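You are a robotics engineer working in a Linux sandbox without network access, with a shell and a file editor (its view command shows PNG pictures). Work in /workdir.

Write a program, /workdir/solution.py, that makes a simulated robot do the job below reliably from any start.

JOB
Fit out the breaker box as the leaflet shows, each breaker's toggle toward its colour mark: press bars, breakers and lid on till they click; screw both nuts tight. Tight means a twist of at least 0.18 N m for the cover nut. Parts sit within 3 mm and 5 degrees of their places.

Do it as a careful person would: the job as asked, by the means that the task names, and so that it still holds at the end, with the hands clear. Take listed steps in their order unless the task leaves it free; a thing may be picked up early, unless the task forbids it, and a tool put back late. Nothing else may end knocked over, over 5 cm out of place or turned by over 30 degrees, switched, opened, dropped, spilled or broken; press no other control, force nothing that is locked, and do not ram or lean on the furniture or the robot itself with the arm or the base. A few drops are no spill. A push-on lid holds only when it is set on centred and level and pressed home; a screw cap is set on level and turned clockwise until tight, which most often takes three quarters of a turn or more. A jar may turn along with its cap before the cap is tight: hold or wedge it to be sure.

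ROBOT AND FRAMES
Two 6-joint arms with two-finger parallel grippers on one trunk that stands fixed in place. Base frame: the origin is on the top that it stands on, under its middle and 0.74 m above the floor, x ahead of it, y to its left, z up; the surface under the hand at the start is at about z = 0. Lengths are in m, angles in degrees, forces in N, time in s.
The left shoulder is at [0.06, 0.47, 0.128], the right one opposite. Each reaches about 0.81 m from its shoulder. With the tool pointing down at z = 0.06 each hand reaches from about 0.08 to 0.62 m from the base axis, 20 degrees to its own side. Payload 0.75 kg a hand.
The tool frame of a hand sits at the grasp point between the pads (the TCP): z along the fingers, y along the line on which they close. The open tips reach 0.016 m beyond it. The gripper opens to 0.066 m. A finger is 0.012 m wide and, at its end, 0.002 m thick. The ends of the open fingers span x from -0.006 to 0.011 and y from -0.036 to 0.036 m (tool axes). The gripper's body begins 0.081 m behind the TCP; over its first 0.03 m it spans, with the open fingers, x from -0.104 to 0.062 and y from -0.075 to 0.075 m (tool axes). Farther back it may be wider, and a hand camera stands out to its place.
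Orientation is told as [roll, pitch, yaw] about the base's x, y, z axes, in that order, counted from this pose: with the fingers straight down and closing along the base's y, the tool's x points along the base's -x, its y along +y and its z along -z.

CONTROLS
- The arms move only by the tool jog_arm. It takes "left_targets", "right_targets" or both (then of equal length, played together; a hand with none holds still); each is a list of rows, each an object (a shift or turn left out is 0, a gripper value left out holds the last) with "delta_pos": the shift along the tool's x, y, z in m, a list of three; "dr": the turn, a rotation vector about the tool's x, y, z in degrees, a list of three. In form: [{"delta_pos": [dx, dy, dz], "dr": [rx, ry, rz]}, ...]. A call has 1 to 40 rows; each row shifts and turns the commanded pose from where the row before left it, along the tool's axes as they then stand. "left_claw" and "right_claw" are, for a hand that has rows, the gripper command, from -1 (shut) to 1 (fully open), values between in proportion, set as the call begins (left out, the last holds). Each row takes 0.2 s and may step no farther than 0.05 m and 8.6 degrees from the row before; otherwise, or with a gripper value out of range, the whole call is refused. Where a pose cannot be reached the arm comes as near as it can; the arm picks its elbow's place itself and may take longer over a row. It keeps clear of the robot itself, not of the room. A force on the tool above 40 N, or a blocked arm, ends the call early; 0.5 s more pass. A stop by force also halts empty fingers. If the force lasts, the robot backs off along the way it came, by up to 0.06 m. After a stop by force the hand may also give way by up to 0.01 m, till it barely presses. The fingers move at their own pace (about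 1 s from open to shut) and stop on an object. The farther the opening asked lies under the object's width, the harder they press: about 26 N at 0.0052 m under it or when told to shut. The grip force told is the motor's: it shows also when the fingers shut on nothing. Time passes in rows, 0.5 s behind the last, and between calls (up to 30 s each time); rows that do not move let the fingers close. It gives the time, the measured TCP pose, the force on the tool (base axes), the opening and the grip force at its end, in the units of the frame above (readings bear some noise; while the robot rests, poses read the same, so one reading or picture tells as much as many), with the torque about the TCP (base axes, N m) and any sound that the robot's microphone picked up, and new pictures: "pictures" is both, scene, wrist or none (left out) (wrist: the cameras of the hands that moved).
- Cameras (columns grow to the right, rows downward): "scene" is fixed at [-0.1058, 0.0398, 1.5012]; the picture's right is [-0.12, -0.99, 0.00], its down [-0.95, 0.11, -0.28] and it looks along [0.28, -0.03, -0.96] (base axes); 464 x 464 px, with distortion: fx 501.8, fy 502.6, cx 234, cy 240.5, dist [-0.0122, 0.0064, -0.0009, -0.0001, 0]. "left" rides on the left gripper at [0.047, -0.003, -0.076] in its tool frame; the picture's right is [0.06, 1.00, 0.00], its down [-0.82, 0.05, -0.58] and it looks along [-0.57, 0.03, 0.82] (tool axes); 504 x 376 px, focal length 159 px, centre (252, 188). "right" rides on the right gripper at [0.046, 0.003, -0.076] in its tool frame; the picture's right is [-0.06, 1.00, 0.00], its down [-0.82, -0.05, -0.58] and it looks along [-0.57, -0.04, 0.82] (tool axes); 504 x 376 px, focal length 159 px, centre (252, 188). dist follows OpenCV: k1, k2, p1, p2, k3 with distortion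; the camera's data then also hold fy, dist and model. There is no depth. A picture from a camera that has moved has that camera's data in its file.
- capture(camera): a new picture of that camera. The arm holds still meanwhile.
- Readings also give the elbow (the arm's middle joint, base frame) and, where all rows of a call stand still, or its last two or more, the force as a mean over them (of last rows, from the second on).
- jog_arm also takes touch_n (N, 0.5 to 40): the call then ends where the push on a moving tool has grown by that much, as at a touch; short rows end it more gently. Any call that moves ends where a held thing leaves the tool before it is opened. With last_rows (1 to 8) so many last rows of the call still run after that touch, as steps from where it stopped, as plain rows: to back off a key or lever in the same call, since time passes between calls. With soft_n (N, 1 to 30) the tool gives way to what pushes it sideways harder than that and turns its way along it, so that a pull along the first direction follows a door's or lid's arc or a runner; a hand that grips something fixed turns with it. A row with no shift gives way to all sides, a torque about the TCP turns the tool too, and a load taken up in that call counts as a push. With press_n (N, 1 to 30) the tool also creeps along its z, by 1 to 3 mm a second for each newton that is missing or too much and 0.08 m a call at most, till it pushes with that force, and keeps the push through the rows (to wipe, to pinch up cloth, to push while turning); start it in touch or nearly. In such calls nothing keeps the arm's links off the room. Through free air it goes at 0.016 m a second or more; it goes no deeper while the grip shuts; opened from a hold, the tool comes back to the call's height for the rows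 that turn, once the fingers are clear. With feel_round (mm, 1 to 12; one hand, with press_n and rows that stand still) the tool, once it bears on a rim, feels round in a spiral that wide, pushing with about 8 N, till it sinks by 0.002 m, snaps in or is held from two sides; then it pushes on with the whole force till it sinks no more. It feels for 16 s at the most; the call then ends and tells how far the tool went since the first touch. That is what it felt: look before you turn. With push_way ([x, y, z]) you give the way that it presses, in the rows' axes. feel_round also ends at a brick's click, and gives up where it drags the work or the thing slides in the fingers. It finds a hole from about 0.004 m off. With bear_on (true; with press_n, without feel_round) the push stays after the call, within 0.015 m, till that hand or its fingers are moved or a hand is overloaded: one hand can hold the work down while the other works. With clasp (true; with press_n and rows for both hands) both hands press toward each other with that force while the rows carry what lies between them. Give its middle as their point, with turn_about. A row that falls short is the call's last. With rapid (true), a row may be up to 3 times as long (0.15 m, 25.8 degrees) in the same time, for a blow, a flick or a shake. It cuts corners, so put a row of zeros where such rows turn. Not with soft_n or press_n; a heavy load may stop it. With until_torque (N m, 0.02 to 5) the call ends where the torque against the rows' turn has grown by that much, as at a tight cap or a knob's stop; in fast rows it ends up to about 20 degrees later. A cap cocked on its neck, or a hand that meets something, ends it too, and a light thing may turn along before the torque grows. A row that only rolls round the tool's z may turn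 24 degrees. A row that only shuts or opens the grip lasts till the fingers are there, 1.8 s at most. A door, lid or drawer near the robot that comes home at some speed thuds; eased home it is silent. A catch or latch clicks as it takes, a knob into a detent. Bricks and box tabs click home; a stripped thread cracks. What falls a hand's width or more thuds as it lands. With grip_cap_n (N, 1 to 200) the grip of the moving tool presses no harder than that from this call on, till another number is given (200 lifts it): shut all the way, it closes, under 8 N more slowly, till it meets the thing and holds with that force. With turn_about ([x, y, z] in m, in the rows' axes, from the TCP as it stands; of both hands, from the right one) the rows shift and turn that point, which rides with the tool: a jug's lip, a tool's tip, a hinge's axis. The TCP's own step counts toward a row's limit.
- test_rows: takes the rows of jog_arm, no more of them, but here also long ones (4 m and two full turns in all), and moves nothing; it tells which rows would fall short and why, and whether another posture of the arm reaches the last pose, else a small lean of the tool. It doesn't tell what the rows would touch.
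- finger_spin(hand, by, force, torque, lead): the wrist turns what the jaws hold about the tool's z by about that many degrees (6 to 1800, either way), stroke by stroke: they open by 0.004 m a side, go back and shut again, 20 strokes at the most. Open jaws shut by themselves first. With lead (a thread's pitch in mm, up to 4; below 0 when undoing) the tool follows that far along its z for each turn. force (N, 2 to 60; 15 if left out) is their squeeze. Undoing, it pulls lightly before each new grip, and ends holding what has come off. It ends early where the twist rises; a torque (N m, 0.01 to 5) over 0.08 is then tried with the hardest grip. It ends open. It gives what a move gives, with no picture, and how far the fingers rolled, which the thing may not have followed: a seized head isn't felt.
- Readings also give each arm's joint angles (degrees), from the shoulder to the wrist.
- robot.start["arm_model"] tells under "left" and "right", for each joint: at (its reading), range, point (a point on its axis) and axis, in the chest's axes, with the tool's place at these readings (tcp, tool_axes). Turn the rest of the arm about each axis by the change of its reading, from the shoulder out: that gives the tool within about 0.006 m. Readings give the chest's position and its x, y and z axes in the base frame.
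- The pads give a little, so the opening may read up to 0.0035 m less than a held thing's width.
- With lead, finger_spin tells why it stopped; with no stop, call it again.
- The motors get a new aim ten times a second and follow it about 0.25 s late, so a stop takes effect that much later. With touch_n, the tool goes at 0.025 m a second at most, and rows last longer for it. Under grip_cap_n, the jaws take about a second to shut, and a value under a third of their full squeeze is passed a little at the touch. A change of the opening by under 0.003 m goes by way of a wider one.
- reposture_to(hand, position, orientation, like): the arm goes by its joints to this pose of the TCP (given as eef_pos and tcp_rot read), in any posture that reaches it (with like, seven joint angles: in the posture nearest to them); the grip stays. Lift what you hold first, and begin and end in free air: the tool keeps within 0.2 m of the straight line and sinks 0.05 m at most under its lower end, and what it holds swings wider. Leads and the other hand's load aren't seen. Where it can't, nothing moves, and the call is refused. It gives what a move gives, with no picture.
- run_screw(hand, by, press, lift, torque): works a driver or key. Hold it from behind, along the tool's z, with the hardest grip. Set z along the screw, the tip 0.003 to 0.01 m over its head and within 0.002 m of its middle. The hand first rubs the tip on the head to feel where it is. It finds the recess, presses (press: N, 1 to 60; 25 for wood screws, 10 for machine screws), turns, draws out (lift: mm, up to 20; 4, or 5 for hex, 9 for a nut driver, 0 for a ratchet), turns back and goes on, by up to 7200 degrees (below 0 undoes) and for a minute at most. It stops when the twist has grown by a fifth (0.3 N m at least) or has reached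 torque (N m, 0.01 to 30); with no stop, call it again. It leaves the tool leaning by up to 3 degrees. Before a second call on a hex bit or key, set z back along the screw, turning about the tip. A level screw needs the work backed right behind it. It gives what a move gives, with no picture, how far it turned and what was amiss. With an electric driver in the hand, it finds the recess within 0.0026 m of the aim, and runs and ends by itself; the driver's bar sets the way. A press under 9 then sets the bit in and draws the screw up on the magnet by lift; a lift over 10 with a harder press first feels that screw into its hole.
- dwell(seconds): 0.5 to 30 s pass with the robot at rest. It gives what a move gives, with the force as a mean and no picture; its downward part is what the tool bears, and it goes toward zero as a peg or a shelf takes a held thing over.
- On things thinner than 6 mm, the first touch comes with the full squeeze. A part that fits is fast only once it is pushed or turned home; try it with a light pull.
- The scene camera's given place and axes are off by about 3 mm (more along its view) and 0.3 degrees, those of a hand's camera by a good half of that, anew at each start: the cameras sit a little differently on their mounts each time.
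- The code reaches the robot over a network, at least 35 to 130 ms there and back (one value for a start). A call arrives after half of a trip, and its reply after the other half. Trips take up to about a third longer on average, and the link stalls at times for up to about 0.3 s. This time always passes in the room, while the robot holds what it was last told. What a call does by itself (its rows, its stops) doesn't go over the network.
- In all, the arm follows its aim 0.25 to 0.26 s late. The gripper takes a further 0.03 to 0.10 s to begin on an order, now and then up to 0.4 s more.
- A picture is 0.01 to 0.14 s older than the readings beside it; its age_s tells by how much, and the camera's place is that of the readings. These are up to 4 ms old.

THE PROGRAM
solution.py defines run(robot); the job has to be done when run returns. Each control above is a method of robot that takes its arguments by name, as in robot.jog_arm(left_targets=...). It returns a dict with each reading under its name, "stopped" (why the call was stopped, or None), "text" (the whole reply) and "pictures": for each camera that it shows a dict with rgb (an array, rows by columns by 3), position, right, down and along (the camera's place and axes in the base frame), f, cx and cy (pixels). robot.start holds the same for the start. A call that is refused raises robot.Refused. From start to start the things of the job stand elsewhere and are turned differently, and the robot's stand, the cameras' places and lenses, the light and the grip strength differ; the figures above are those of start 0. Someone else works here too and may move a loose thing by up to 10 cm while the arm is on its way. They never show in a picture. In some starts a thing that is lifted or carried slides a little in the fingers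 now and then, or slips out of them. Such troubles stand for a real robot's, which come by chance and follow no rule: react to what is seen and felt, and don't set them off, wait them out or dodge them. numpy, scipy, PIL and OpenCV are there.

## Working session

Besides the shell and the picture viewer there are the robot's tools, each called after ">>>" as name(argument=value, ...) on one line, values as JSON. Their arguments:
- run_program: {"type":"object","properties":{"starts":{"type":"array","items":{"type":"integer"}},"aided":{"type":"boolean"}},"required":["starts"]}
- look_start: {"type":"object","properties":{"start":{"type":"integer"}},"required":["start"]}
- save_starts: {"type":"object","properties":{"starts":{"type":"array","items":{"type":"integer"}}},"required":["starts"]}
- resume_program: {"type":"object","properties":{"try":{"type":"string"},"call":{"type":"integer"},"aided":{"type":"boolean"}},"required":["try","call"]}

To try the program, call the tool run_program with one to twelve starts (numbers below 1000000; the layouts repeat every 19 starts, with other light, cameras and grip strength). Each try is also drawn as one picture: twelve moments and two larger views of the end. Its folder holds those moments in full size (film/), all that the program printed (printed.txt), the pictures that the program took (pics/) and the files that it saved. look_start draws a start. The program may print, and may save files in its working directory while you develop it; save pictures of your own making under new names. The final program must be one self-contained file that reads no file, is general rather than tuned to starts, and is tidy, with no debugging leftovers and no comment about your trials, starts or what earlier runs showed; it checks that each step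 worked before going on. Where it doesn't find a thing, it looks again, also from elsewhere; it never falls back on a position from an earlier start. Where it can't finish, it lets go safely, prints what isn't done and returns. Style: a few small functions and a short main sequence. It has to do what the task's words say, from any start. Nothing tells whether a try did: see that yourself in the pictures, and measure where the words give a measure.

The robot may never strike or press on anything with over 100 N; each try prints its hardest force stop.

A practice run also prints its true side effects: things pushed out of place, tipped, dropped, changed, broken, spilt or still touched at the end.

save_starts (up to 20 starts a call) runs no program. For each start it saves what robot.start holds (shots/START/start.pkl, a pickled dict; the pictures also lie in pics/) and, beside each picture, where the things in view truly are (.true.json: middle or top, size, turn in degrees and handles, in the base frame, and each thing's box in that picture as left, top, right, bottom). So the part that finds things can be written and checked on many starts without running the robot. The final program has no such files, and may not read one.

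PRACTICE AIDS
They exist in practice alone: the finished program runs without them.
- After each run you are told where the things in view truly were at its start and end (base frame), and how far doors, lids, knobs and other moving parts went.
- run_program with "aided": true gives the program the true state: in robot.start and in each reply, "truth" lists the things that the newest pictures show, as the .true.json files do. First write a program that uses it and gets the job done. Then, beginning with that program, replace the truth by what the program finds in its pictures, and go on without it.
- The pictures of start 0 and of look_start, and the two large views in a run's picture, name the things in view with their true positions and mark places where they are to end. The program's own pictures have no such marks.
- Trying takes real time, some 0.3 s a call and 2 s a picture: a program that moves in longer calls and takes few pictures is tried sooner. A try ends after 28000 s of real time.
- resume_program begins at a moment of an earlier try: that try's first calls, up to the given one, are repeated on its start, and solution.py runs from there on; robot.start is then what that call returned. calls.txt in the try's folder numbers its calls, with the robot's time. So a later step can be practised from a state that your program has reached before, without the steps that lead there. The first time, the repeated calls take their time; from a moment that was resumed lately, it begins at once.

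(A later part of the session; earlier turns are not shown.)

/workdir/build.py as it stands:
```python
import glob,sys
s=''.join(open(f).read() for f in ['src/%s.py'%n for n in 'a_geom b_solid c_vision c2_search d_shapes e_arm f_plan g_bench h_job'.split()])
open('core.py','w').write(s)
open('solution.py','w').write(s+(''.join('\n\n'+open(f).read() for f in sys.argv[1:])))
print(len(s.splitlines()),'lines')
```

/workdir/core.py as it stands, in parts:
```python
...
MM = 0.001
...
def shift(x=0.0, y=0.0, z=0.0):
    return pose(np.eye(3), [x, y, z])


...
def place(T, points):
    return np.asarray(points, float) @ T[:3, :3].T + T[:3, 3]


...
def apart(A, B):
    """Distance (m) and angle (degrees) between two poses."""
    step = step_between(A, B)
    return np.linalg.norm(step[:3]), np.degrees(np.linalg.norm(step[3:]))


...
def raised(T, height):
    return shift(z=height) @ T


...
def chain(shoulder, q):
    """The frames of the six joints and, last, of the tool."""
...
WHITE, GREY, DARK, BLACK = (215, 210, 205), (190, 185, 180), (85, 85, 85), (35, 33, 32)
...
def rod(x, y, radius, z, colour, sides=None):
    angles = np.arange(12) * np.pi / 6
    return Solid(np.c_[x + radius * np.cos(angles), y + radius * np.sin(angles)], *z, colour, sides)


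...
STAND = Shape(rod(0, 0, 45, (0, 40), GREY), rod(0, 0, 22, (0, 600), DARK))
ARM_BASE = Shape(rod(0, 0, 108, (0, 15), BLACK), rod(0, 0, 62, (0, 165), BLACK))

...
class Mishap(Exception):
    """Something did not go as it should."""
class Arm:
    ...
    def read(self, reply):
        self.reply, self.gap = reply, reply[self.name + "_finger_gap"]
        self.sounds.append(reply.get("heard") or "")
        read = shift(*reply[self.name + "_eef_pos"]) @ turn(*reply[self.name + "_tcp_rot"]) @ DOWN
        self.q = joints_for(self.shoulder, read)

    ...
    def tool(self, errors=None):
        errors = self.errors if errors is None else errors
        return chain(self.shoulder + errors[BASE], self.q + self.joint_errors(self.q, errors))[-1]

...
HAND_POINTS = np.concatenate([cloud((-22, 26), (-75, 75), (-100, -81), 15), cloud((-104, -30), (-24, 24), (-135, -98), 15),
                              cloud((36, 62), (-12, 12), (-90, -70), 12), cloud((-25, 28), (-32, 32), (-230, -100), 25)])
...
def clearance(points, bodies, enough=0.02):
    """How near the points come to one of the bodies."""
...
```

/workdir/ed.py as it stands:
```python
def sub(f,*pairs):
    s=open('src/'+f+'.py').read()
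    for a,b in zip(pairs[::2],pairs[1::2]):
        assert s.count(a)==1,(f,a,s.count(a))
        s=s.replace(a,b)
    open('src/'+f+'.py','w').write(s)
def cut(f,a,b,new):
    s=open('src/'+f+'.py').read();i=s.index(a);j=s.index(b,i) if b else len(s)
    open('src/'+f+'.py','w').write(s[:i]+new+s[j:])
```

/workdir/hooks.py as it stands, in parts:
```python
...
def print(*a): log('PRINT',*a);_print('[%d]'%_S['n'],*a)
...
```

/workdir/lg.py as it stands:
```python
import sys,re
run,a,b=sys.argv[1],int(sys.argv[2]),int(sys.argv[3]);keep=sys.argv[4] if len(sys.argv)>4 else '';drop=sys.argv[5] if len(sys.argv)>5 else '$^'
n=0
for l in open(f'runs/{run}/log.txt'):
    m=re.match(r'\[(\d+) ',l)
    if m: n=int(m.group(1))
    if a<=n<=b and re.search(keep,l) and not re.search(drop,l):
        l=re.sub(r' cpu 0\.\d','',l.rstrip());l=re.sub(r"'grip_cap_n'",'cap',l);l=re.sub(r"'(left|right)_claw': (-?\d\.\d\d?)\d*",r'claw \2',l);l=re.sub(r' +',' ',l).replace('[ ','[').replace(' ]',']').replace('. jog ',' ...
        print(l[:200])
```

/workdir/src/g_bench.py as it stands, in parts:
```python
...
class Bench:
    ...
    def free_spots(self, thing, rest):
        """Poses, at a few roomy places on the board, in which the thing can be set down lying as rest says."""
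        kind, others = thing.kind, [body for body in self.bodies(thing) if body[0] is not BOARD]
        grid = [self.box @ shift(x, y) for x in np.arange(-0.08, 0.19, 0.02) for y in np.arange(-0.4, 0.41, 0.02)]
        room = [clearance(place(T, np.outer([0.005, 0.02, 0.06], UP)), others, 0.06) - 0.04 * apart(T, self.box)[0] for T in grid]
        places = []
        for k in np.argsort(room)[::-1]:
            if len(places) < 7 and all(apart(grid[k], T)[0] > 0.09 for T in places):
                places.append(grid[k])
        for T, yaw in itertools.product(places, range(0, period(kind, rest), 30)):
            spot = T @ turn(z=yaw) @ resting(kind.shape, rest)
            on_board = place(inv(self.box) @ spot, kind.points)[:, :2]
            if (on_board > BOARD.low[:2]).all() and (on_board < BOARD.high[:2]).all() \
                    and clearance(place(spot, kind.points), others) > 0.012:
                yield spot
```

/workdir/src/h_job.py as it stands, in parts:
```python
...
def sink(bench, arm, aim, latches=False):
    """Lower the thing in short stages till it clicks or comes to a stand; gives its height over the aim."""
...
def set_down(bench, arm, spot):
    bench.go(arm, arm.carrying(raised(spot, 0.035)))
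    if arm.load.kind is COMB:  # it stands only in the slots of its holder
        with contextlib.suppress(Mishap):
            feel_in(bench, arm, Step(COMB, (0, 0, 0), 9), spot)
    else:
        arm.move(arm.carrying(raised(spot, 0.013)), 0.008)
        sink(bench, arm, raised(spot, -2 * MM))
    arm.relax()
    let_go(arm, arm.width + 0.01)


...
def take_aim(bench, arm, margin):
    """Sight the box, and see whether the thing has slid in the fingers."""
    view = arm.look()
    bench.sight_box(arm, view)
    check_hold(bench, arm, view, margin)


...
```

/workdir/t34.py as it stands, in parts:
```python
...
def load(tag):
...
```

```bash
cd /workdir && (OMP_NUM_THREADS=1 timeout 570 python3 t31.py 0 1 2 3 4 5 6 7 8 9 > o1.txt & OMP_NUM_THREADS=1 timeout 570 python3 t31.py 10 11 12 13 14 15 16 17 18 > o2.txt; wait); cat o1.txt o2.txt | sed 's/^\([0-9]*\) .* cov:/\1 cov:/'
```

```text
0 cov:l10/1.4 nut:r25/2.2 nut:r0/1.2 lid:l10/0.5 10s []
1 cov:l25/2.5 nut:l5/1.2 nut:r0/1.2 lid:l25/1.5 9s []
2 cov:l5/1.2 nut:l0/1.2 nut:r0/1.2 lid:l5/0.4 9s []
3 cov:l5/1.2 nut:l0/1.2 nut:r0/1.2 lid:l5/0.4 10s []
4 cov:l0/1.1 nut:l0/1.2 nut:l10/1.5 lid:l0/0.3 10s []
5 cov:l0/1.1 nut:l25/2.6 nut:r0/1.2 lid:l0/0.3 16s []
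6 cov:l0/1.1 nut:l0/1.2 nut:r0/1.2 lid:l0/0.3 10s []
7 cov:l5/1.2 nut:l10/1.4 nut:r10/1.3 lid:l5/0.4 10s []
8 cov:l0/1.1 nut:l0/1.2 nut:r0/1.2 lid:l0/0.3 10s []
9 cov:l10/1.4 nut:l5/1.2 nut:r0/1.2 lid:l10/0.5 16s []
10 cov:l0/1.2 nut:l0/1.2 nut:r0/1.2 lid:l0/0.3 10s []
11 cov:l5/1.2 nut:l10/1.6 nut:r0/1.2 lid:l5/0.4 9s []
12 cov:l5/1.2 !!there is no way to take the nut to its place !!no nut is to be seen lid:l5/0.4 10s []
13 cov:l0/1.1 nut:l0/1.2 nut:r0/1.2 lid:l0/0.3 10s []
14 cov:l15/1.7 nut:l0/1.2 !!there is no way to take the nut to its place lid:l10/0.8 11s []
15 cov:l0/1.1 nut:l0/1.2 nut:r0/1.2 lid:l0/0.3 10s []
16 cov:l25/2.4 nut:l5/1.3 nut:r30/3.7 lid:l25/1.5 10s []
17 cov:l0/1.1 nut:l0/1.2 nut:r0/1.2 lid:l0/0.3 43s []
18 cov:l5/1.2 nut:l0/1.2 nut:r5/1.2 lid:l5/0.4 9s []
```

```bash
cd /workdir && cat > /tmp/e3.py <<'E'
exec(open('ed.py').read())
sub('g_bench','''        for k in np.argsort(room)[::-1]:
            if len(places) < 7 and all(apart(grid[k], T)[0] > 0.09 for T in places):
                places.append(grid[k])
''','''        for (count, aside), k in itertools.product(((2, 0.08), (9, np.inf)), np.argsort(room)[::-1]):  # two between the arms
            if len(places) < count and abs(grid[k][1, 3]) < aside and all(apart(grid[k], T)[0] > 0.09 for T in places):
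                places.append(grid[k])
''')
E
python3 /tmp/e3.py && python3 build.py hooks.py && (OMP_NUM_THREADS=1 timeout 570 python3 t31.py 0 1 2 3 4 5 6 7 8 9 10 > o1.txt & OMP_NUM_THREADS=1 timeout 570 python3 t31.py 11 12 13 14 15 16 17 18 > o2.txt; wait); cat o1.txt o2.txt | sed -E 's/ (blu|red|yel):[lr][0-9]*\/[0-9.]* /  /g;s/ (blu|red|yel):[lr][0-9]*\/[0-9.]* /  /g; s/ +/ /g'
```

```text
1629 lines
0 ear:r5/1.9 neu:l10/2.0 mai:r15/1.1 com:r20/3.3 cov:l10/1.4 nut:r25/2.2 nut:r0/1.2 lid:l10/0.5 7s []
1 ear:r5/1.9 neu:l35/4.6 mai:r5/0.2 com:r20/3.5 cov:l25/2.5 nut:l5/1.2 nut:r0/1.2 lid:l25/1.5 6s []
2 ear:r20/3.8 neu:l10/2.1 mai:r25/1.5 com:l25/5.3 cov:l5/1.2 nut:l0/1.2 nut:r0/1.2 lid:l5/0.4 6s []
3 ear:r10/2.2 neu:l0/1.9 mai:r25/1.5 com:l25/5.3 cov:l5/1.2 nut:l0/1.2 nut:r0/1.2 lid:l5/0.4 6s []
4 ear:r20/2.6 neu:l0/1.9 mai:r30/2.4 com:l10/2.8 cov:l0/1.1 nut:l0/1.2 nut:l10/1.5 lid:l0/0.3 7s []
5 ear:r15/4.6 neu:r0/1.9 mai:r10/3.6(via 0.43 -0.06) mai:l30/1.8 com:l10/2.8 cov:l0/1.1 nut:l25/2.6 nut:r0/1.2 lid:l0/0.3 11s []
6 ear:l10/2.0 neu:l0/1.9 mai:r30/2.4 com:l10/2.8 cov:l0/1.1 nut:l0/1.2 nut:r0/1.2 lid:l0/0.3 7s []
7 ear:r15/2.3 neu:l15/2.9 mai:r25/1.5 com:l25/5.3 cov:l5/1.2 nut:l10/1.4 nut:r10/1.3 lid:l5/0.4 6s []
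8 ear:l15/2.5 neu:l0/1.9 mai:r30/2.2 com:l10/2.8 cov:l0/1.1 nut:l0/1.2 nut:r0/1.2 lid:l0/0.3 7s []
9 ear:r15/2.3 neu:r0/7.4(via 0.43 -0.16) neu:r0/1.9 mai:r15/1.1 com:r20/3.3 cov:l10/1.4 nut:l5/1.2 nut:r0/1.2 lid:l10/0.5 11s []
10 ear:r10/2.0 neu:l0/1.9 mai:r20/1.0 com:l20/3.3 cov:l0/1.2 nut:l0/1.2 nut:r0/1.2 lid:l0/0.3 7s []
11 ear:l0/1.9 neu:l5/2.0 !!no main block is to be seen com:l25/5.3 cov:l5/1.2 nut:l10/1.6 nut:r0/1.2 lid:l5/0.4 6s []
12 ear:r10/2.3 neu:r0/1.9 mai:r20/2.9 com:l25/5.3 cov:l5/1.2 nut:r30/6.8(via 0.46 0.03) nut:l15/1.7 nut:r15/1.7 lid:l5/0.4 9s []
13 ear:l0/2.0 neu:r0/1.9 mai:r30/2.2 com:l10/2.8 cov:l0/1.1 nut:l0/1.2 nut:r0/1.2 lid:l0/0.3 7s []
14 ear:r0/2.1 neu:r25/3.3 mai:r15/0.6 com:r25/5.3 cov:l15/1.7 nut:l0/1.2 nut:l30/6.8(via 0.46 -0.02) nut:r15/1.7 lid:l10/0.8 8s []
15 ear:l0/1.9 neu:r5/1.9 mai:r35/2.9 com:l20/3.5 cov:l0/1.1 nut:l0/1.2 nut:r0/1.2 lid:l0/0.3 7s []
16 ear:r0/1.9 neu:r0/1.9 mai:r10/0.5 com:r20/3.5 cov:l25/2.4 nut:l5/1.3 nut:r30/3.7 lid:l25/1.5 6s []
17 ear:r105/28.1(via 0.42 -0.31) ear:r50/17.9(via 0.46 0.08) ear:l5/2.0 neu:l0/1.9 mai:r75/9.2(via 0.51 -0.06) mai:l40/7.1(via 0.28 0.40) mai:l0/0.1 com:l20/3.5 cov:l0/1.1 nut:l0/1.2 nut:r0/1.2 lid:l0/0.3 30s []
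18 ear:r10/2.2 neu:r30/3.5 mai:r25/1.5 com:l25/5.3 cov:l5/1.2 nut:l0/1.2 nut:r5/1.2 lid:l5/0.4 6s []
```

```bash
cd /workdir && for r in runs/02[0-2]_start* runs/02[5-7]_start*; do s=$(grep -h 'PRINT' $r/log.txt | sed 's/.*PRINT Mishap: the //; s/ is no longer held as it was./-LOST/; s/ has slid in the fingers./-SLID/; s/ is not where it was./-MOVED/' | uniq | head -5 | paste -sd'|'); [ -n "$s" ] && echo "${r#runs/} $s"; done | cut -c1-170; grep -h 'plan earth' runs/027_start55/log.txt | cut -c1-170; ls -d runs/02[0-2]_start* runs/02[5-7]_start* | wc -l
```

```text
020_start20 yellow breaker-LOST|yellow breaker-MOVED
020_start28 lid-LOST
020_start36 earth bar-MOVED|main block-LOST|yellow breaker-LOST
021_start20 cover-MOVED|[604 943] PRINT Stopped: the cover could not be fitted. Not done: cover, nut, nut, lid.
021_start25 lid-MOVED
021_start29 [111 217] PRINT Mishap: stopped in row 4 (right hand): the held thing left the tool; the commanded pose is now the measured one.
022_start20 red breaker-SLID
022_start33 [332 506] PRINT Mishap: there is no way to take the comb to its place.|[357 544] PRINT Mishap: there is no way to take the comb to its place.|[373 564] PRINT 
022_start34 neutral bar does not sit in its place.|[225 401] PRINT Mishap: stopped in row 7 (right hand): the force on the tool passed its limit at 40 N (the readings are
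025_start41 blue breaker-LOST|red breaker-LOST
025_start43 yellow breaker-SLID|lid-MOVED
025_start46 [141 251] PRINT Mishap: stopped in row 16 (right hand): the arm was blocked; the commanded pose is now the measured one.|[158 276] PRINT Mishap: stopped in ro
025_start50 comb-SLID|[510 841] PRINT Mishap: no comb is to be seen.|[656 1132] PRINT Mishap: no comb is to be seen.
026_start55 earth bar-MOVED
026_start56 nut does not sit in its place.|nut is stuck above the cover.
026_start57 yellow breaker-LOST
026_start59 yellow breaker-SLID|yellow breaker-LOST
026_start62 neutral bar-MOVED
027_start65 earth bar-MOVED
027_start67 nut-MOVED
027_start71 red breaker-SLID|red breaker-LOST|nut does not go in.
027_start93 earth bar-MOVED|earth bar-LOST|earth bar-MOVED
[86 196] < plan earth bar right cost 27.9 lean 105 w 56 final False from [ 577.9 -178.3    9.2] yaw 42.9 tilt 89.6 to [ 421.1 -305.6   14.8] yaw -77.5 tilt 90.0 cpu 11.3
[103 243] < plan earth bar right cost 11.2 lean 45 w 56 final False from [ 421.4 -304.9   17.9] yaw -131.5 tilt 89.7 to [454.8  84.3   9. ] yaw -89.9 tilt 0.0 cpu 12.4
[121 284] < plan earth bar left cost 1.9 lean 5 w 12 final True from [455.3  84.9   9.1] yaw 89.9 tilt 0.4 to [246.7 134.   13. ] yaw -179.9 tilt 0.0 cpu 0.7
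46
```

```bash
cd /workdir && grep -H 'refit .* 0.00 (' runs/027_start*/log.txt | sed 's/runs.//; s/.log.txt//; s/ \+/ /g; s/\[0. 0. 0.\]//g' | cut -c1-130; python3 lg.py 027_start93 60 260 'STEP|PRINT|plan|refit|STOCK earth|check_hold|set_down|sink|STOPPED' | cut -c1-180
```

```text
027_start65:[71 159] refit earth bar 0.00 (0.35)   | true-est [ -3.3 231.5 -0.3] yaw -39 tilt 0
027_start67:[518 869] refit nut 0.00 (0.07)   | true-est [-19.5 -24.5 0.4] yaw -121 tilt 0
027_start93:[71 162] refit earth bar 0.00 (0.33)   | true-est [ 81.7 -324.1 -15.8] yaw -34 tilt 90
027_start93:[187 421] refit earth bar 0.00 (0.14)   | true-est [ 4. 6.3 -28.3] yaw 26 tilt 0
 STOCK earth bar [506.6 130.1 9.4] yaw -0.9 tilt 3.2 | true-est [81.7 -324.1 -15.1] yaw -34 tilt 90
[69 125] ==== STEP 0 earth bar open 0 cpu 92
[69 125] < plan earth bar left cost 5.2 lean 10 w 12 final True from [506.6 130.1 10.1] yaw -0.9 tilt 3.2 to [244.1 121.3 13] yaw 180.0 tilt 0.0
[71 162] refit earth bar 0.00 (0.33) [0 0 0] [0 0 0] | true-est [81.7 -324.1 -15.8] yaw -34 tilt 90
[71 162] PRINT Mishap: the earth bar is not where it was.
 STOCK earth bar [572.6 -179.4 12.5] yaw 21.4 tilt 89.1 | true-est [6.5 -8.2 -6.7] yaw -34 tilt 90 cpu 15.6
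[90 196] < plan earth bar right cost 29.4 lean 105 w 56 final False from [572.6 -179.4 12.5] yaw 21.4 tilt 89.1 to [412.1 -316.9 14.8] yaw -175.4 tilt 90.0 cpu 11.3
[92 228] refit earth bar 0.43 (0.31) [2.9 -9.1 -2.2] [-1.4 -2 -0.9] | true-est [3.7 1 -4.9] yaw -34 tilt 90
[95 231] refit earth bar 0.38 (0.38) [-0.3 -1.1 -1.8] [-0.4 -0.2 0.1] | true-est [3.9 2 -3.2] yaw -34 tilt 90
[100 238] < check_hold m-0.05 slid 5.2 far 0.44 | true-est [3.5 3.7 1.1] yaw -34 tilt 90
[100 238] > set_down
[104 247] < sink h 0.1 off [1 -1 0.1] [-0.1 -0.4 -0.5]
[107 252] < plan earth bar right cost 18.4 lean 50 w 56 final False from [413.3 -318 15] yaw -9.8 tilt 89.9 to [452.1 71.3 9] yaw 30.0 tilt 0.0 cpu 11.5
[109 267] refit earth bar 0.22 (0.22) [0.1 1.3 -0.3] [0.1 -0.2 -1.8] | true-est [5 3.4 0.3] yaw -91 tilt 90
[109 267] refit yellow breaker 0.60 (0.60) [-0.5 0.4 -0.5] [0.4 0 -0] | true-est [4.3 3.7 0.5] yaw 0 tilt 0
[113 271] refit earth bar 0.20 (0.20) [0.1 -0.2 -0] [-0 -0 -0.8] | true-est [5.1 3.6 0.3] yaw -91 tilt 90
[118 277] < check_hold m-0.05 slid 0.0 far 0.26 | true-est [4 4.3 0.4] yaw -91 tilt 90
[118 277] > set_down
[121 287] < sink h 2.3 off [-0.3 1.7 2.3] [0.3 0.1 0.3]
[124 291] < plan earth bar left cost 2.0 lean 10 w 12 final True from [452 73 9.3] yaw -149.7 tilt 0.4 to [244.1 121.3 13] yaw 180.0 tilt 0.0
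[127 302] refit earth bar 0.47 (0.47) [0.8 0.9 0.1] [-0.5 -0 -0.7] | true-est [3.2 3.1 -0.1] yaw 29 tilt 0
[127 302] refit comb 0.61 (0.61) [-1.3 -0.4 -0.5] [-0.7 3.8 -0.1] | true-est [2.4 3.4 1.3] yaw 0 tilt 0
[130 305] refit earth bar 0.40 (0.40) [-0.2 -0.3 0.3] [-0 -0 -0.2] | true-est [3.5 3.4 -0.4] yaw 29 tilt 0
[135 311] < check_hold m-0.05 slid 0.5 far 0.30 | true-est [2.8 3.5 -0.1] yaw 29 tilt 0
[136 314] l 14 [408.8 76.1 139.3] F [-7 8 -3] Tz -0.02 gap 0.0 STOPPED stopped in row 7 (left hand): the held thing left the tool; the commanded pose is now the measured one
[136 314] PRINT Mishap: the earth bar is no longer held as it was.
 STOCK earth bar [428.1 55.9 15.3] yaw 101.2 tilt 88.8 | true-est [2.7 4.2 -0.6] yaw 57 tilt 90 cpu 41.5
[163 350] < plan earth bar left cost 16.7 lean 50 w 56 final False from [428.1 55.9 15.3] yaw -78.8 tilt 88.8 to [272.1 391.3 9] yaw -150.0 tilt 0.0 cpu 13.7
[166 390] refit earth bar 0.50 (0.50) [-0.9 1.1 -0.4] [-2.5 0.5 -0.7] | true-est [3.5 3.1 0.3] yaw 57 tilt 90
[170 393] refit earth bar 0.47 (0.47) [-0.2 -0.4 -0.4] [-0.2 0.2 -0.2] | true-est [3.6 3.5 0.8] yaw 57 tilt 90
[175 399] < check_hold m-0.05 slid 2.9 far 0.47 | true-est [4.9 5.1 1.6] yaw 57 tilt 90
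[175 399] > set_down
[179 408] < sink h 30.6 off [-1 1.4 30.6] [-0 0 -0.1]
[182 413] < plan earth bar left cost 1.8 lean 0 w 12 final True from [270.3 394.8 41.6] yaw -150.3 tilt 0.5 to [244.1 121.3 13] yaw 180.0 tilt 0.0
[184 418] refit earth bar 0.26 (0.26) [-1.3 -1.1 -4.1] [-0.4 -0.2 -2.7] | true-est [4 6.3 -28.3] yaw 26 tilt 0
[187 421] refit earth bar 0.00 (0.14) [0 0 0] [0 0 0] | true-est [4 6.3 -28.3] yaw 26 tilt 0
[187 421] PRINT Mishap: the earth bar is not where it was.
 STOCK earth bar [269.4 396.3 9.1] yaw 25.8 tilt 0.2 | true-est [3.6 3.7 0.2] yaw 26 tilt 0 cpu 14.3
[201 440] < plan earth bar left cost 1.9 lean 0 w 12 final True from [269.4 396.3 9.1] yaw 25.8 tilt 0.2 to [244.1 121.3 13] yaw 180.0 tilt 0.0
[203 463] refit earth bar 0.41 (0.41) [-0.5 1 -1.6] [-0 -0.2 0.2] | true-est [4.1 2.7 1.7] yaw 26 tilt 0
[207 467] refit earth bar 0.47 (0.47) [-0.2 -0.4 -0.6] [-0 0.1 -0.1] | true-est [4.3 3.1 2.4] yaw 26 tilt 0
[212 473] < check_hold m-0.05 slid 0.8 far 0.36 | true-est [4 2 2.7] yaw 26 tilt 1
[214 482] < check_hold m0.04 slid 2.6 far 0.35 | true-est [3.3 3.4 -0.7] yaw -180 tilt 3
[218 486] < check_hold m0.12 slid 0.0 far 0.32 | true-est [2.4 3.3 0.2] yaw -180 tilt 2
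[222 492] < sink h 0.0 off [-0.2 -0.2 0.1] [-0.1 -0.1 0]
[225 496] ==== STEP 1 neutral bar open 0 cpu 212
[225 496] < plan neutral bar left cost 1.9 lean 0 w 12 final True from [513.4 239.8 9.2] yaw -60.0 tilt 1.3 to [244.1 21.3 13] yaw 180.0 tilt 0.0 cpu 1.2
[227 503] refit neutral bar 0.48 (0.48) [-0.8 0.4 -0.6] [1 0.8 -0] | true-est [3.4 2.8 0.6] yaw 120 tilt 0
[230 506] refit neutral bar 0.47 (0.47) [-0.1 0.2 -0.6] [0 -0 -0] | true-est [3.5 2.7 1.2] yaw 120 tilt 0
[235 512] < check_hold m-0.05 slid 0.5 far 0.34 | true-est [3 2.6 1.9] yaw 121 tilt 1
[237 518] < check_hold m0.04 slid 0.0 far 0.36 | true-est [2.8 3.9 0.6] yaw 0 tilt 1
[242 523] < check_hold m0.12 slid 2.2 far 0.37 | true-est [3.4 3.2 -1.4] yaw 0 tilt 1
[248 530] < sink h 0.0 off [-0.2 1.2 2.2] [0 0.2 -0.2]
[251 534] ==== STEP 2 main block open 0 cpu 216
[251 534] < plan main block right cost 9.4 lean 75 w 45 final False from [284.1 -396.1 17.9] yaw -10.5 tilt 87.4 to [508.7 -68.7 26.8] yaw -90.0 tilt 90.0 cpu 9.0
[254 551] refit main block 0.53 (0.53) [0.5 0.8 0.3] [2.7 -0.4 -0.1] | true-est [5.2 3.3 -0.2] yaw 11 tilt 90
[258 555] refit main block 0.56 (0.56) [0.1 0.3 -0.6] [0.1 0.1 0] | true-est [5.1 3 0.4] yaw 11 tilt 90
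```

```bash
cd /workdir && python3 lg.py 027_start93 175 182 '' | cut -c1-200; grep -n '^17[6-9]\|^18[0-1]' runs/027_start93/calls.txt | cut -c1-250; grep -H -A8 '> set_down' runs/02[5-7]_start*/log.txt | grep '< sink' | sed 's/runs.//; s/.log.txt//; s/ \+/ /g' | cut -c1-100; python3 - <<'E'
import pickle,numpy as np
M=pickle.load(open('/workdir/runs/027_start93/moves.pkl','rb'))
for m in M:
    if 176<=m['n']<=180: print(m['n'],np.degrees(m['q1']).round(1),np.degrees(m['cmd'][-1]).round(1))
E
```

```text
[175 399] look pic 66 left [436.2 70.7 75.3] yaw 57.2 tilt 41.2
[175 399] < check_hold m-0.05 slid 2.9 far 0.47 | true-est [4.9 5.1 1.6] yaw 57 tilt 90
[175 399] < pick_up True cpu 1.0
[175 399] > set_down
[176 404] l 21 [254.4 392.3 56.3] F [-0 -2 2] Tz 0.09 gap 54.8
[177 405] l 3 [254.2 393.2 50] F [-0 0 4] Tz 0.0 gap 54.8
[178 407] l 6 [254.2 393.9 49.4] F [-1 0 2] Tz 0.07 gap 54.8
[179 408] l 3 [253.8 394.2 48.6] F [-0 -1 0] Tz 0.09 gap 54.8
[179 408] < sink h 30.6 off [-1 1.4 30.6] [-0 0 -0.1]
[180 409] l 1 [253 396 52.5] F [2 -2 -6] Tz -0.13 gap 54.8
[180 409] > let_go
[181 411] l 3 {claw 1.0} [252.9 396.1 52.7] F [-1 0 -1] Tz -0.01 gap 65.9
[182 413] l 5 [252.7 396.5 94.1] F [1 1 -5] Tz -0.07 gap 65.9
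[182 413] < plan earth bar left cost 1.8 lean 0 w 12 final True from [270.3 394.8 41.6] yaw -150.3 tilt 0.5 to [244.1 121.3 13] yaw 180.0 tilt 0.0
[182 413] > pick_up
176:176 404.4 s jog_arm
177:177 405.3 s jog_arm
178:178 407.1 s jog_arm
179:179 408.4 s jog_arm
180:180 409.2 s jog_arm
181:181 411.0 s jog_arm
025_start43-[160 278] < sink h 7.1 off [1.1 0.4 7.1] [ 0.2 -0.4 0. ] cpu 0.0
025_start43-[296 490] < sink h 1.9 off [0.4 0.9 1.9] [ 0.3 -0.1 -0.2] cpu 0.0
025_start50-[372 600] < sink h 20.6 off [ 1.7 -2. 20.6] [-1. -0.3 0.3] cpu 0.0
026_start62-[160 324] < sink h 1.7 off [0.9 1.6 1.7] [ 0.2 -0.2 0. ] cpu 0.0
027_start55-[100 238] < sink h 4.8 off [0.4 0.8 4.8] [ 0.2 -0.3 0.3] cpu 0.0
027_start55-[118 280] < sink h 1.3 off [0.3 0.5 1.3] [ 0.4 -0.2 -0.1] cpu 0.0
027_start55-[185 390] < sink h 1.8 off [-0.9 -1. 1.8] [ 0. 0.2 -0.5] cpu 0.0
027_start55-[204 433] < sink h 1.1 off [ 2.4 -2.8 1.1] [-1.2 -0.1 0.6] cpu 0.0
027_start66-[129 260] < sink h 4.6 off [ 0.5 -0.5 4.6] [ 0.3 -0.4 0. ] cpu 0.0
027_start71-[651 1021] < sink h 3.2 off [ 1.6 -1.7 3.2] [-0.4 -0.7 -0.3] cpu 0.0
027_start71-[802 1198] < sink h 2.2 off [-0.6 0.5 2.2] [ 0.4 0. -0.1] cpu 0.0
027_start71-[943 1374] < sink h 2.7 off [ 1. -0.6 2.7] [-0. -0.7 -0.6] cpu 0.0
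027_start71-[1097 1559] < sink h 1.9 off [ 2.8 -0.3 1.9] [ 0.1 -0.7 -0.4] cpu 0.0
027_start74-[86 179] < sink h 3.5 off [0.6 0.3 3.5] [ 0.1 -0.5 0.2] cpu 0.0
027_start74-[104 226] < sink h 2.4 off [-0.4 -0.1 2.4] [-0. 0.4 -0. ] cpu 0.0
027_start74-[178 346] < sink h 2.3 off [-0.2 -0.6 2.3] [-0.1 0.3 -0.3] cpu 0.0
027_start74-[198 390] < sink h 1.0 off [-0.1 -0.8 1. ] [-0.1 -0.3 -0.6] cpu 0.0
027_start93-[104 247] < sink h 0.1 off [ 1. -1. 0.1] [-0.1 -0.4 -0.5] cpu 0.0
027_start93-[121 287] < sink h 2.3 off [-0.3 1.7 2.3] [0.3 0.1 0.3] cpu 0.0
027_start93-[179 408] < sink h 30.6 off [-1. 1.4 30.6] [-0. 0. -0.1] cpu 0.0
027_start93-[267 571] < sink h 2.0 off [1.2 0.9 2. ] [ 0.2 -0.6 -0.1] cpu 0.0
027_start93-[284 617] < sink h 1.1 off [ 1.2 -3. 1.1] [-0.2 -0.4 -0.8] cpu 0.0
176 [-66.3 -12.9  67.1  57.7  60.5  40.8] [-66.3 -11.9  67.4  57.8  60.2  40.8]
177 [-66.3 -11.2  67.6  58.7  59.4  39.2] [-66.   -5.7  68.6  61.6  56.7  33.2]
178 [-66.2 -11.   67.6  58.7  59.4  39.1] [-66.   -8.6  68.   59.8  58.2  36.8]
179 [-66.3 -10.7  67.7  58.7  59.4  38.9] [-66.   -8.5  67.6  59.6  58.   36.8]
180 [-66.3 -12.1  67.7  57.9  60.2  40.8] [-66.2 -10.7  67.6  58.8  59.3  38.8]
```

```bash
cd /workdir && cat > t81.py <<'E'
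from dev import *
SH={'left':np.array([.06,.47,.128]),'right':np.array([.06,-.47,.128])}
R=[]
for run in sorted(glob.glob('runs/02[3-7]_start*')):
    try: M=pickle.load(open(run+'/moves.pkl','rb'))
    except: continue
    for m in M:
        sh=SH[m['arm']];T=chain(sh,m['q1'])[-1]
        c=clearance(place(T,HAND_POINTS),[(ARM_BASE,shift(*sh[:2]))],.12)
        C=chain(sh,m['cmd'][-1])[-1]
        R.append((c,run[5:],m['n'],apart(T,C)[0],np.degrees(m['q1']),np.degrees(m['cmd'][-1][2])))
R.sort(key=lambda r:r[0])
for r in R[:14]: print('%.0f'%(r[0]*1e3),r[1],r[2],'%.0f'%(r[3]*1e3),r[4].round())
print()
R.sort(key=lambda r:-r[4][2])
for r in R[:14]: print('%.0f'%(r[0]*1e3),r[1],r[2],'%.0f'%(r[3]*1e3),r[4].round())
E
python3 t81.py
```

```text
33 027_start93 179 8 [-66. -11.  68.  59.  59.  39.]
33 027_start93 181 2 [-66. -12.  68.  58.  60.  41.]
33 027_start93 180 5 [-66. -12.  68.  58.  60.  41.]
34 027_start93 178 8 [-66. -11.  68.  59.  59.  39.]
34 027_start93 182 4 [-67. -22.  64.  53.  68.  53.]
35 027_start93 177 19 [-66. -11.  68.  59.  59.  39.]
38 027_start93 176 4 [-66. -13.  67.  58.  61.  41.]
44 024_start38 269 6 [  1. -30.  50.  12.  72. -93.]
46 024_start38 271 10 [  2. -30.  50.  12.  71. -93.]
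46 026_start55 245 1 [ -11.  -37.   51.    1.   74. -102.]
46 026_start55 243 2 [ 18. -35.  50.  -0.  73. 108.]
48 025_start45 128 0 [ -4. -37.  70.  22.  30. -19.]
48 025_start45 127 1 [ -4. -37.  70.  22.  31. -20.]
48 024_start38 300 3 [  3. -29.  49.  10.  70. -93.]

48 025_start45 128 0 [ -4. -37.  70.  22.  30. -19.]
48 025_start45 127 1 [ -4. -37.  70.  22.  31. -20.]
49 025_start45 126 1 [ -5. -38.  69.  22.  32. -19.]
33 027_start93 181 2 [-66. -12.  68.  58.  60.  41.]
33 027_start93 180 5 [-66. -12.  68.  58.  60.  41.]
33 027_start93 179 8 [-66. -11.  68.  59.  59.  39.]
34 027_start93 178 8 [-66. -11.  68.  59.  59.  39.]
35 027_start93 177 19 [-66. -11.  68.  59.  59.  39.]
38 027_start93 176 4 [-66. -13.  67.  58.  61.  41.]
53 025_start45 123 1 [ -5. -42.  67.  20.  37. -17.]
53 025_start45 124 5 [ -5. -41.  67.  21.  37. -18.]
56 027_start55 206 2 [ 17. -23.  67. -57.  49. -65.]
56 027_start55 204 7 [ 17. -23.  67. -57.  49. -66.]
54 025_start45 122 6 [ -6. -42.  67.  20.  37. -18.]
```

```bash
cd /workdir && cat > /tmp/e4.py <<'E'
exec(open('ed.py').read())
sub('d_shapes','''rod(0, 0, 62, (0, 165), BLACK))''','''rod(0, 0, 95, (0, 165), BLACK))  # with the room that the arm keeps from it''')
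sub('h_job','''        sink(bench, arm, raised(spot, -2 * MM))
''','''        if sink(bench, arm, raised(spot, -2 * MM)) > 0.012 and spot is not arm.load.home:
            bench.setbacks.append(arm.tool())
            raise Mishap(f"the {arm.load.kind.name} cannot be set down there")
''')
E
python3 /tmp/e4.py && python3 build.py hooks.py && (OMP_NUM_THREADS=1 timeout 570 python3 t31.py 0 1 2 3 4 5 6 7 8 9 10 > o1.txt & OMP_NUM_THREADS=1 timeout 570 python3 t31.py 11 12 13 14 15 16 17 18 > o2.txt; wait); cat o1.txt o2.txt | sed -E 's/ (blu|red|yel):[lr][0-9]*\/[0-2]\.[0-9] /  /g;s/ (blu|red|yel):[lr][0-9]*\/[0-2]\.[0-9] /  /g; s/ +/ /g'
```

```text
1631 lines
0 ear:r5/1.9 neu:l10/2.0 mai:r15/1.1 com:r20/3.3 cov:l10/1.4 nut:r25/2.2 nut:r0/1.2 lid:l10/0.5 9s []
1 ear:r5/1.9 neu:l35/4.6 mai:r5/0.2 com:r20/3.5 cov:l25/2.5 nut:l5/1.2 nut:r0/1.2 lid:l25/1.5 9s []
2 ear:r20/3.8 neu:l10/2.1 mai:r25/1.5 com:l25/5.3 cov:l5/1.2 nut:l0/1.2 nut:r0/1.2 lid:l5/0.4 8s []
3 ear:r10/2.2 neu:l0/1.9 mai:r25/1.5 com:l25/5.3 cov:l5/1.2 nut:l0/1.2 nut:r0/1.2 lid:l5/0.4 9s []
4 ear:r20/2.6 neu:l0/1.9 mai:r30/2.4 com:l10/2.8 cov:l0/1.1 nut:l0/1.2 nut:l10/1.5 lid:l0/0.3 10s []
5 ear:r15/4.6 neu:r0/1.9 mai:r10/3.6(via 0.43 -0.06) mai:l30/1.8 com:l10/2.8 cov:l0/1.1 nut:l25/2.6 nut:r0/1.2 lid:l0/0.3 15s []
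6 ear:l10/2.0 neu:l0/1.9 mai:r30/2.4 com:l10/2.8 cov:l0/1.1 nut:l0/1.2 nut:r0/1.2 lid:l0/0.3 10s []
7 ear:r15/2.3 neu:l15/2.9 mai:r25/1.5 com:l25/5.3 cov:l5/1.2 nut:l10/1.4 nut:r10/1.3 lid:l5/0.4 9s []
8 ear:l15/2.5 neu:l0/1.9 mai:r30/2.2 com:l10/2.8 cov:l0/1.1 nut:l0/1.2 nut:r0/1.2 lid:l0/0.3 9s []
9 ear:r15/2.3 neu:r0/7.4(via 0.43 -0.16) neu:r0/1.9 mai:r15/1.1 com:r20/3.3 cov:l10/1.4 nut:l5/1.2 nut:r0/1.2 lid:l10/0.5 15s []
10 ear:r10/2.0 neu:l0/1.9 mai:r20/1.0 com:l20/3.3 cov:l0/1.2 nut:l0/1.2 nut:r0/1.2 lid:l0/0.3 9s []
11 ear:l0/1.9 neu:l5/2.0 !!no main block is to be seen com:l25/5.3 cov:l5/1.2 nut:l10/1.6 nut:r0/1.2 lid:l5/0.4 8s []
12 ear:r10/2.3 neu:r0/1.9 mai:r20/2.9 com:l25/5.3 cov:l5/1.2 nut:r30/6.8(via 0.46 0.03) nut:l15/1.7 nut:r15/1.7 lid:l5/0.4 12s []
13 ear:l0/2.0 neu:r0/1.9 mai:r30/2.2 com:l10/2.8 cov:l0/1.1 nut:l0/1.2 nut:r0/1.2 lid:l0/0.3 9s []
14 ear:r0/2.1 neu:r25/3.3 mai:r15/0.6 com:r25/5.3 cov:l15/1.7 nut:l0/1.2 nut:l30/6.8(via 0.46 -0.02) nut:r15/1.7 lid:l10/0.8 11s []
15 ear:l0/1.9 neu:r5/1.9 mai:r35/2.9 blu:r30/3.0 com:l20/3.5 cov:l0/1.1 nut:l0/1.2 nut:r0/1.2 lid:l0/0.3 9s []
16 ear:r0/1.9 neu:r0/1.9 mai:r10/0.5 com:r20/3.5 cov:l25/2.4 nut:l5/1.3 nut:r30/3.7 lid:l25/1.5 9s []
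17 ear:r105/28.1(via 0.42 -0.31) ear:r50/17.9(via 0.46 0.08) ear:l5/2.0 neu:l0/1.9 mai:r75/9.2(via 0.51 -0.06) mai:l40/7.1(via 0.28 0.40) mai:l0/0.1 blu:r30/3.0 com:l20/3.5 cov:l0/1.1 nut:l0/1.2 nut:r0/1.2 lid:l0/0.3 43s []
18 ear:r10/2.2 neu:r30/3.5 mai:r25/1.5 com:l25/5.3 cov:l5/1.2 nut:l0/1.2 nut:r5/1.2 lid:l5/0.4 9s []
```

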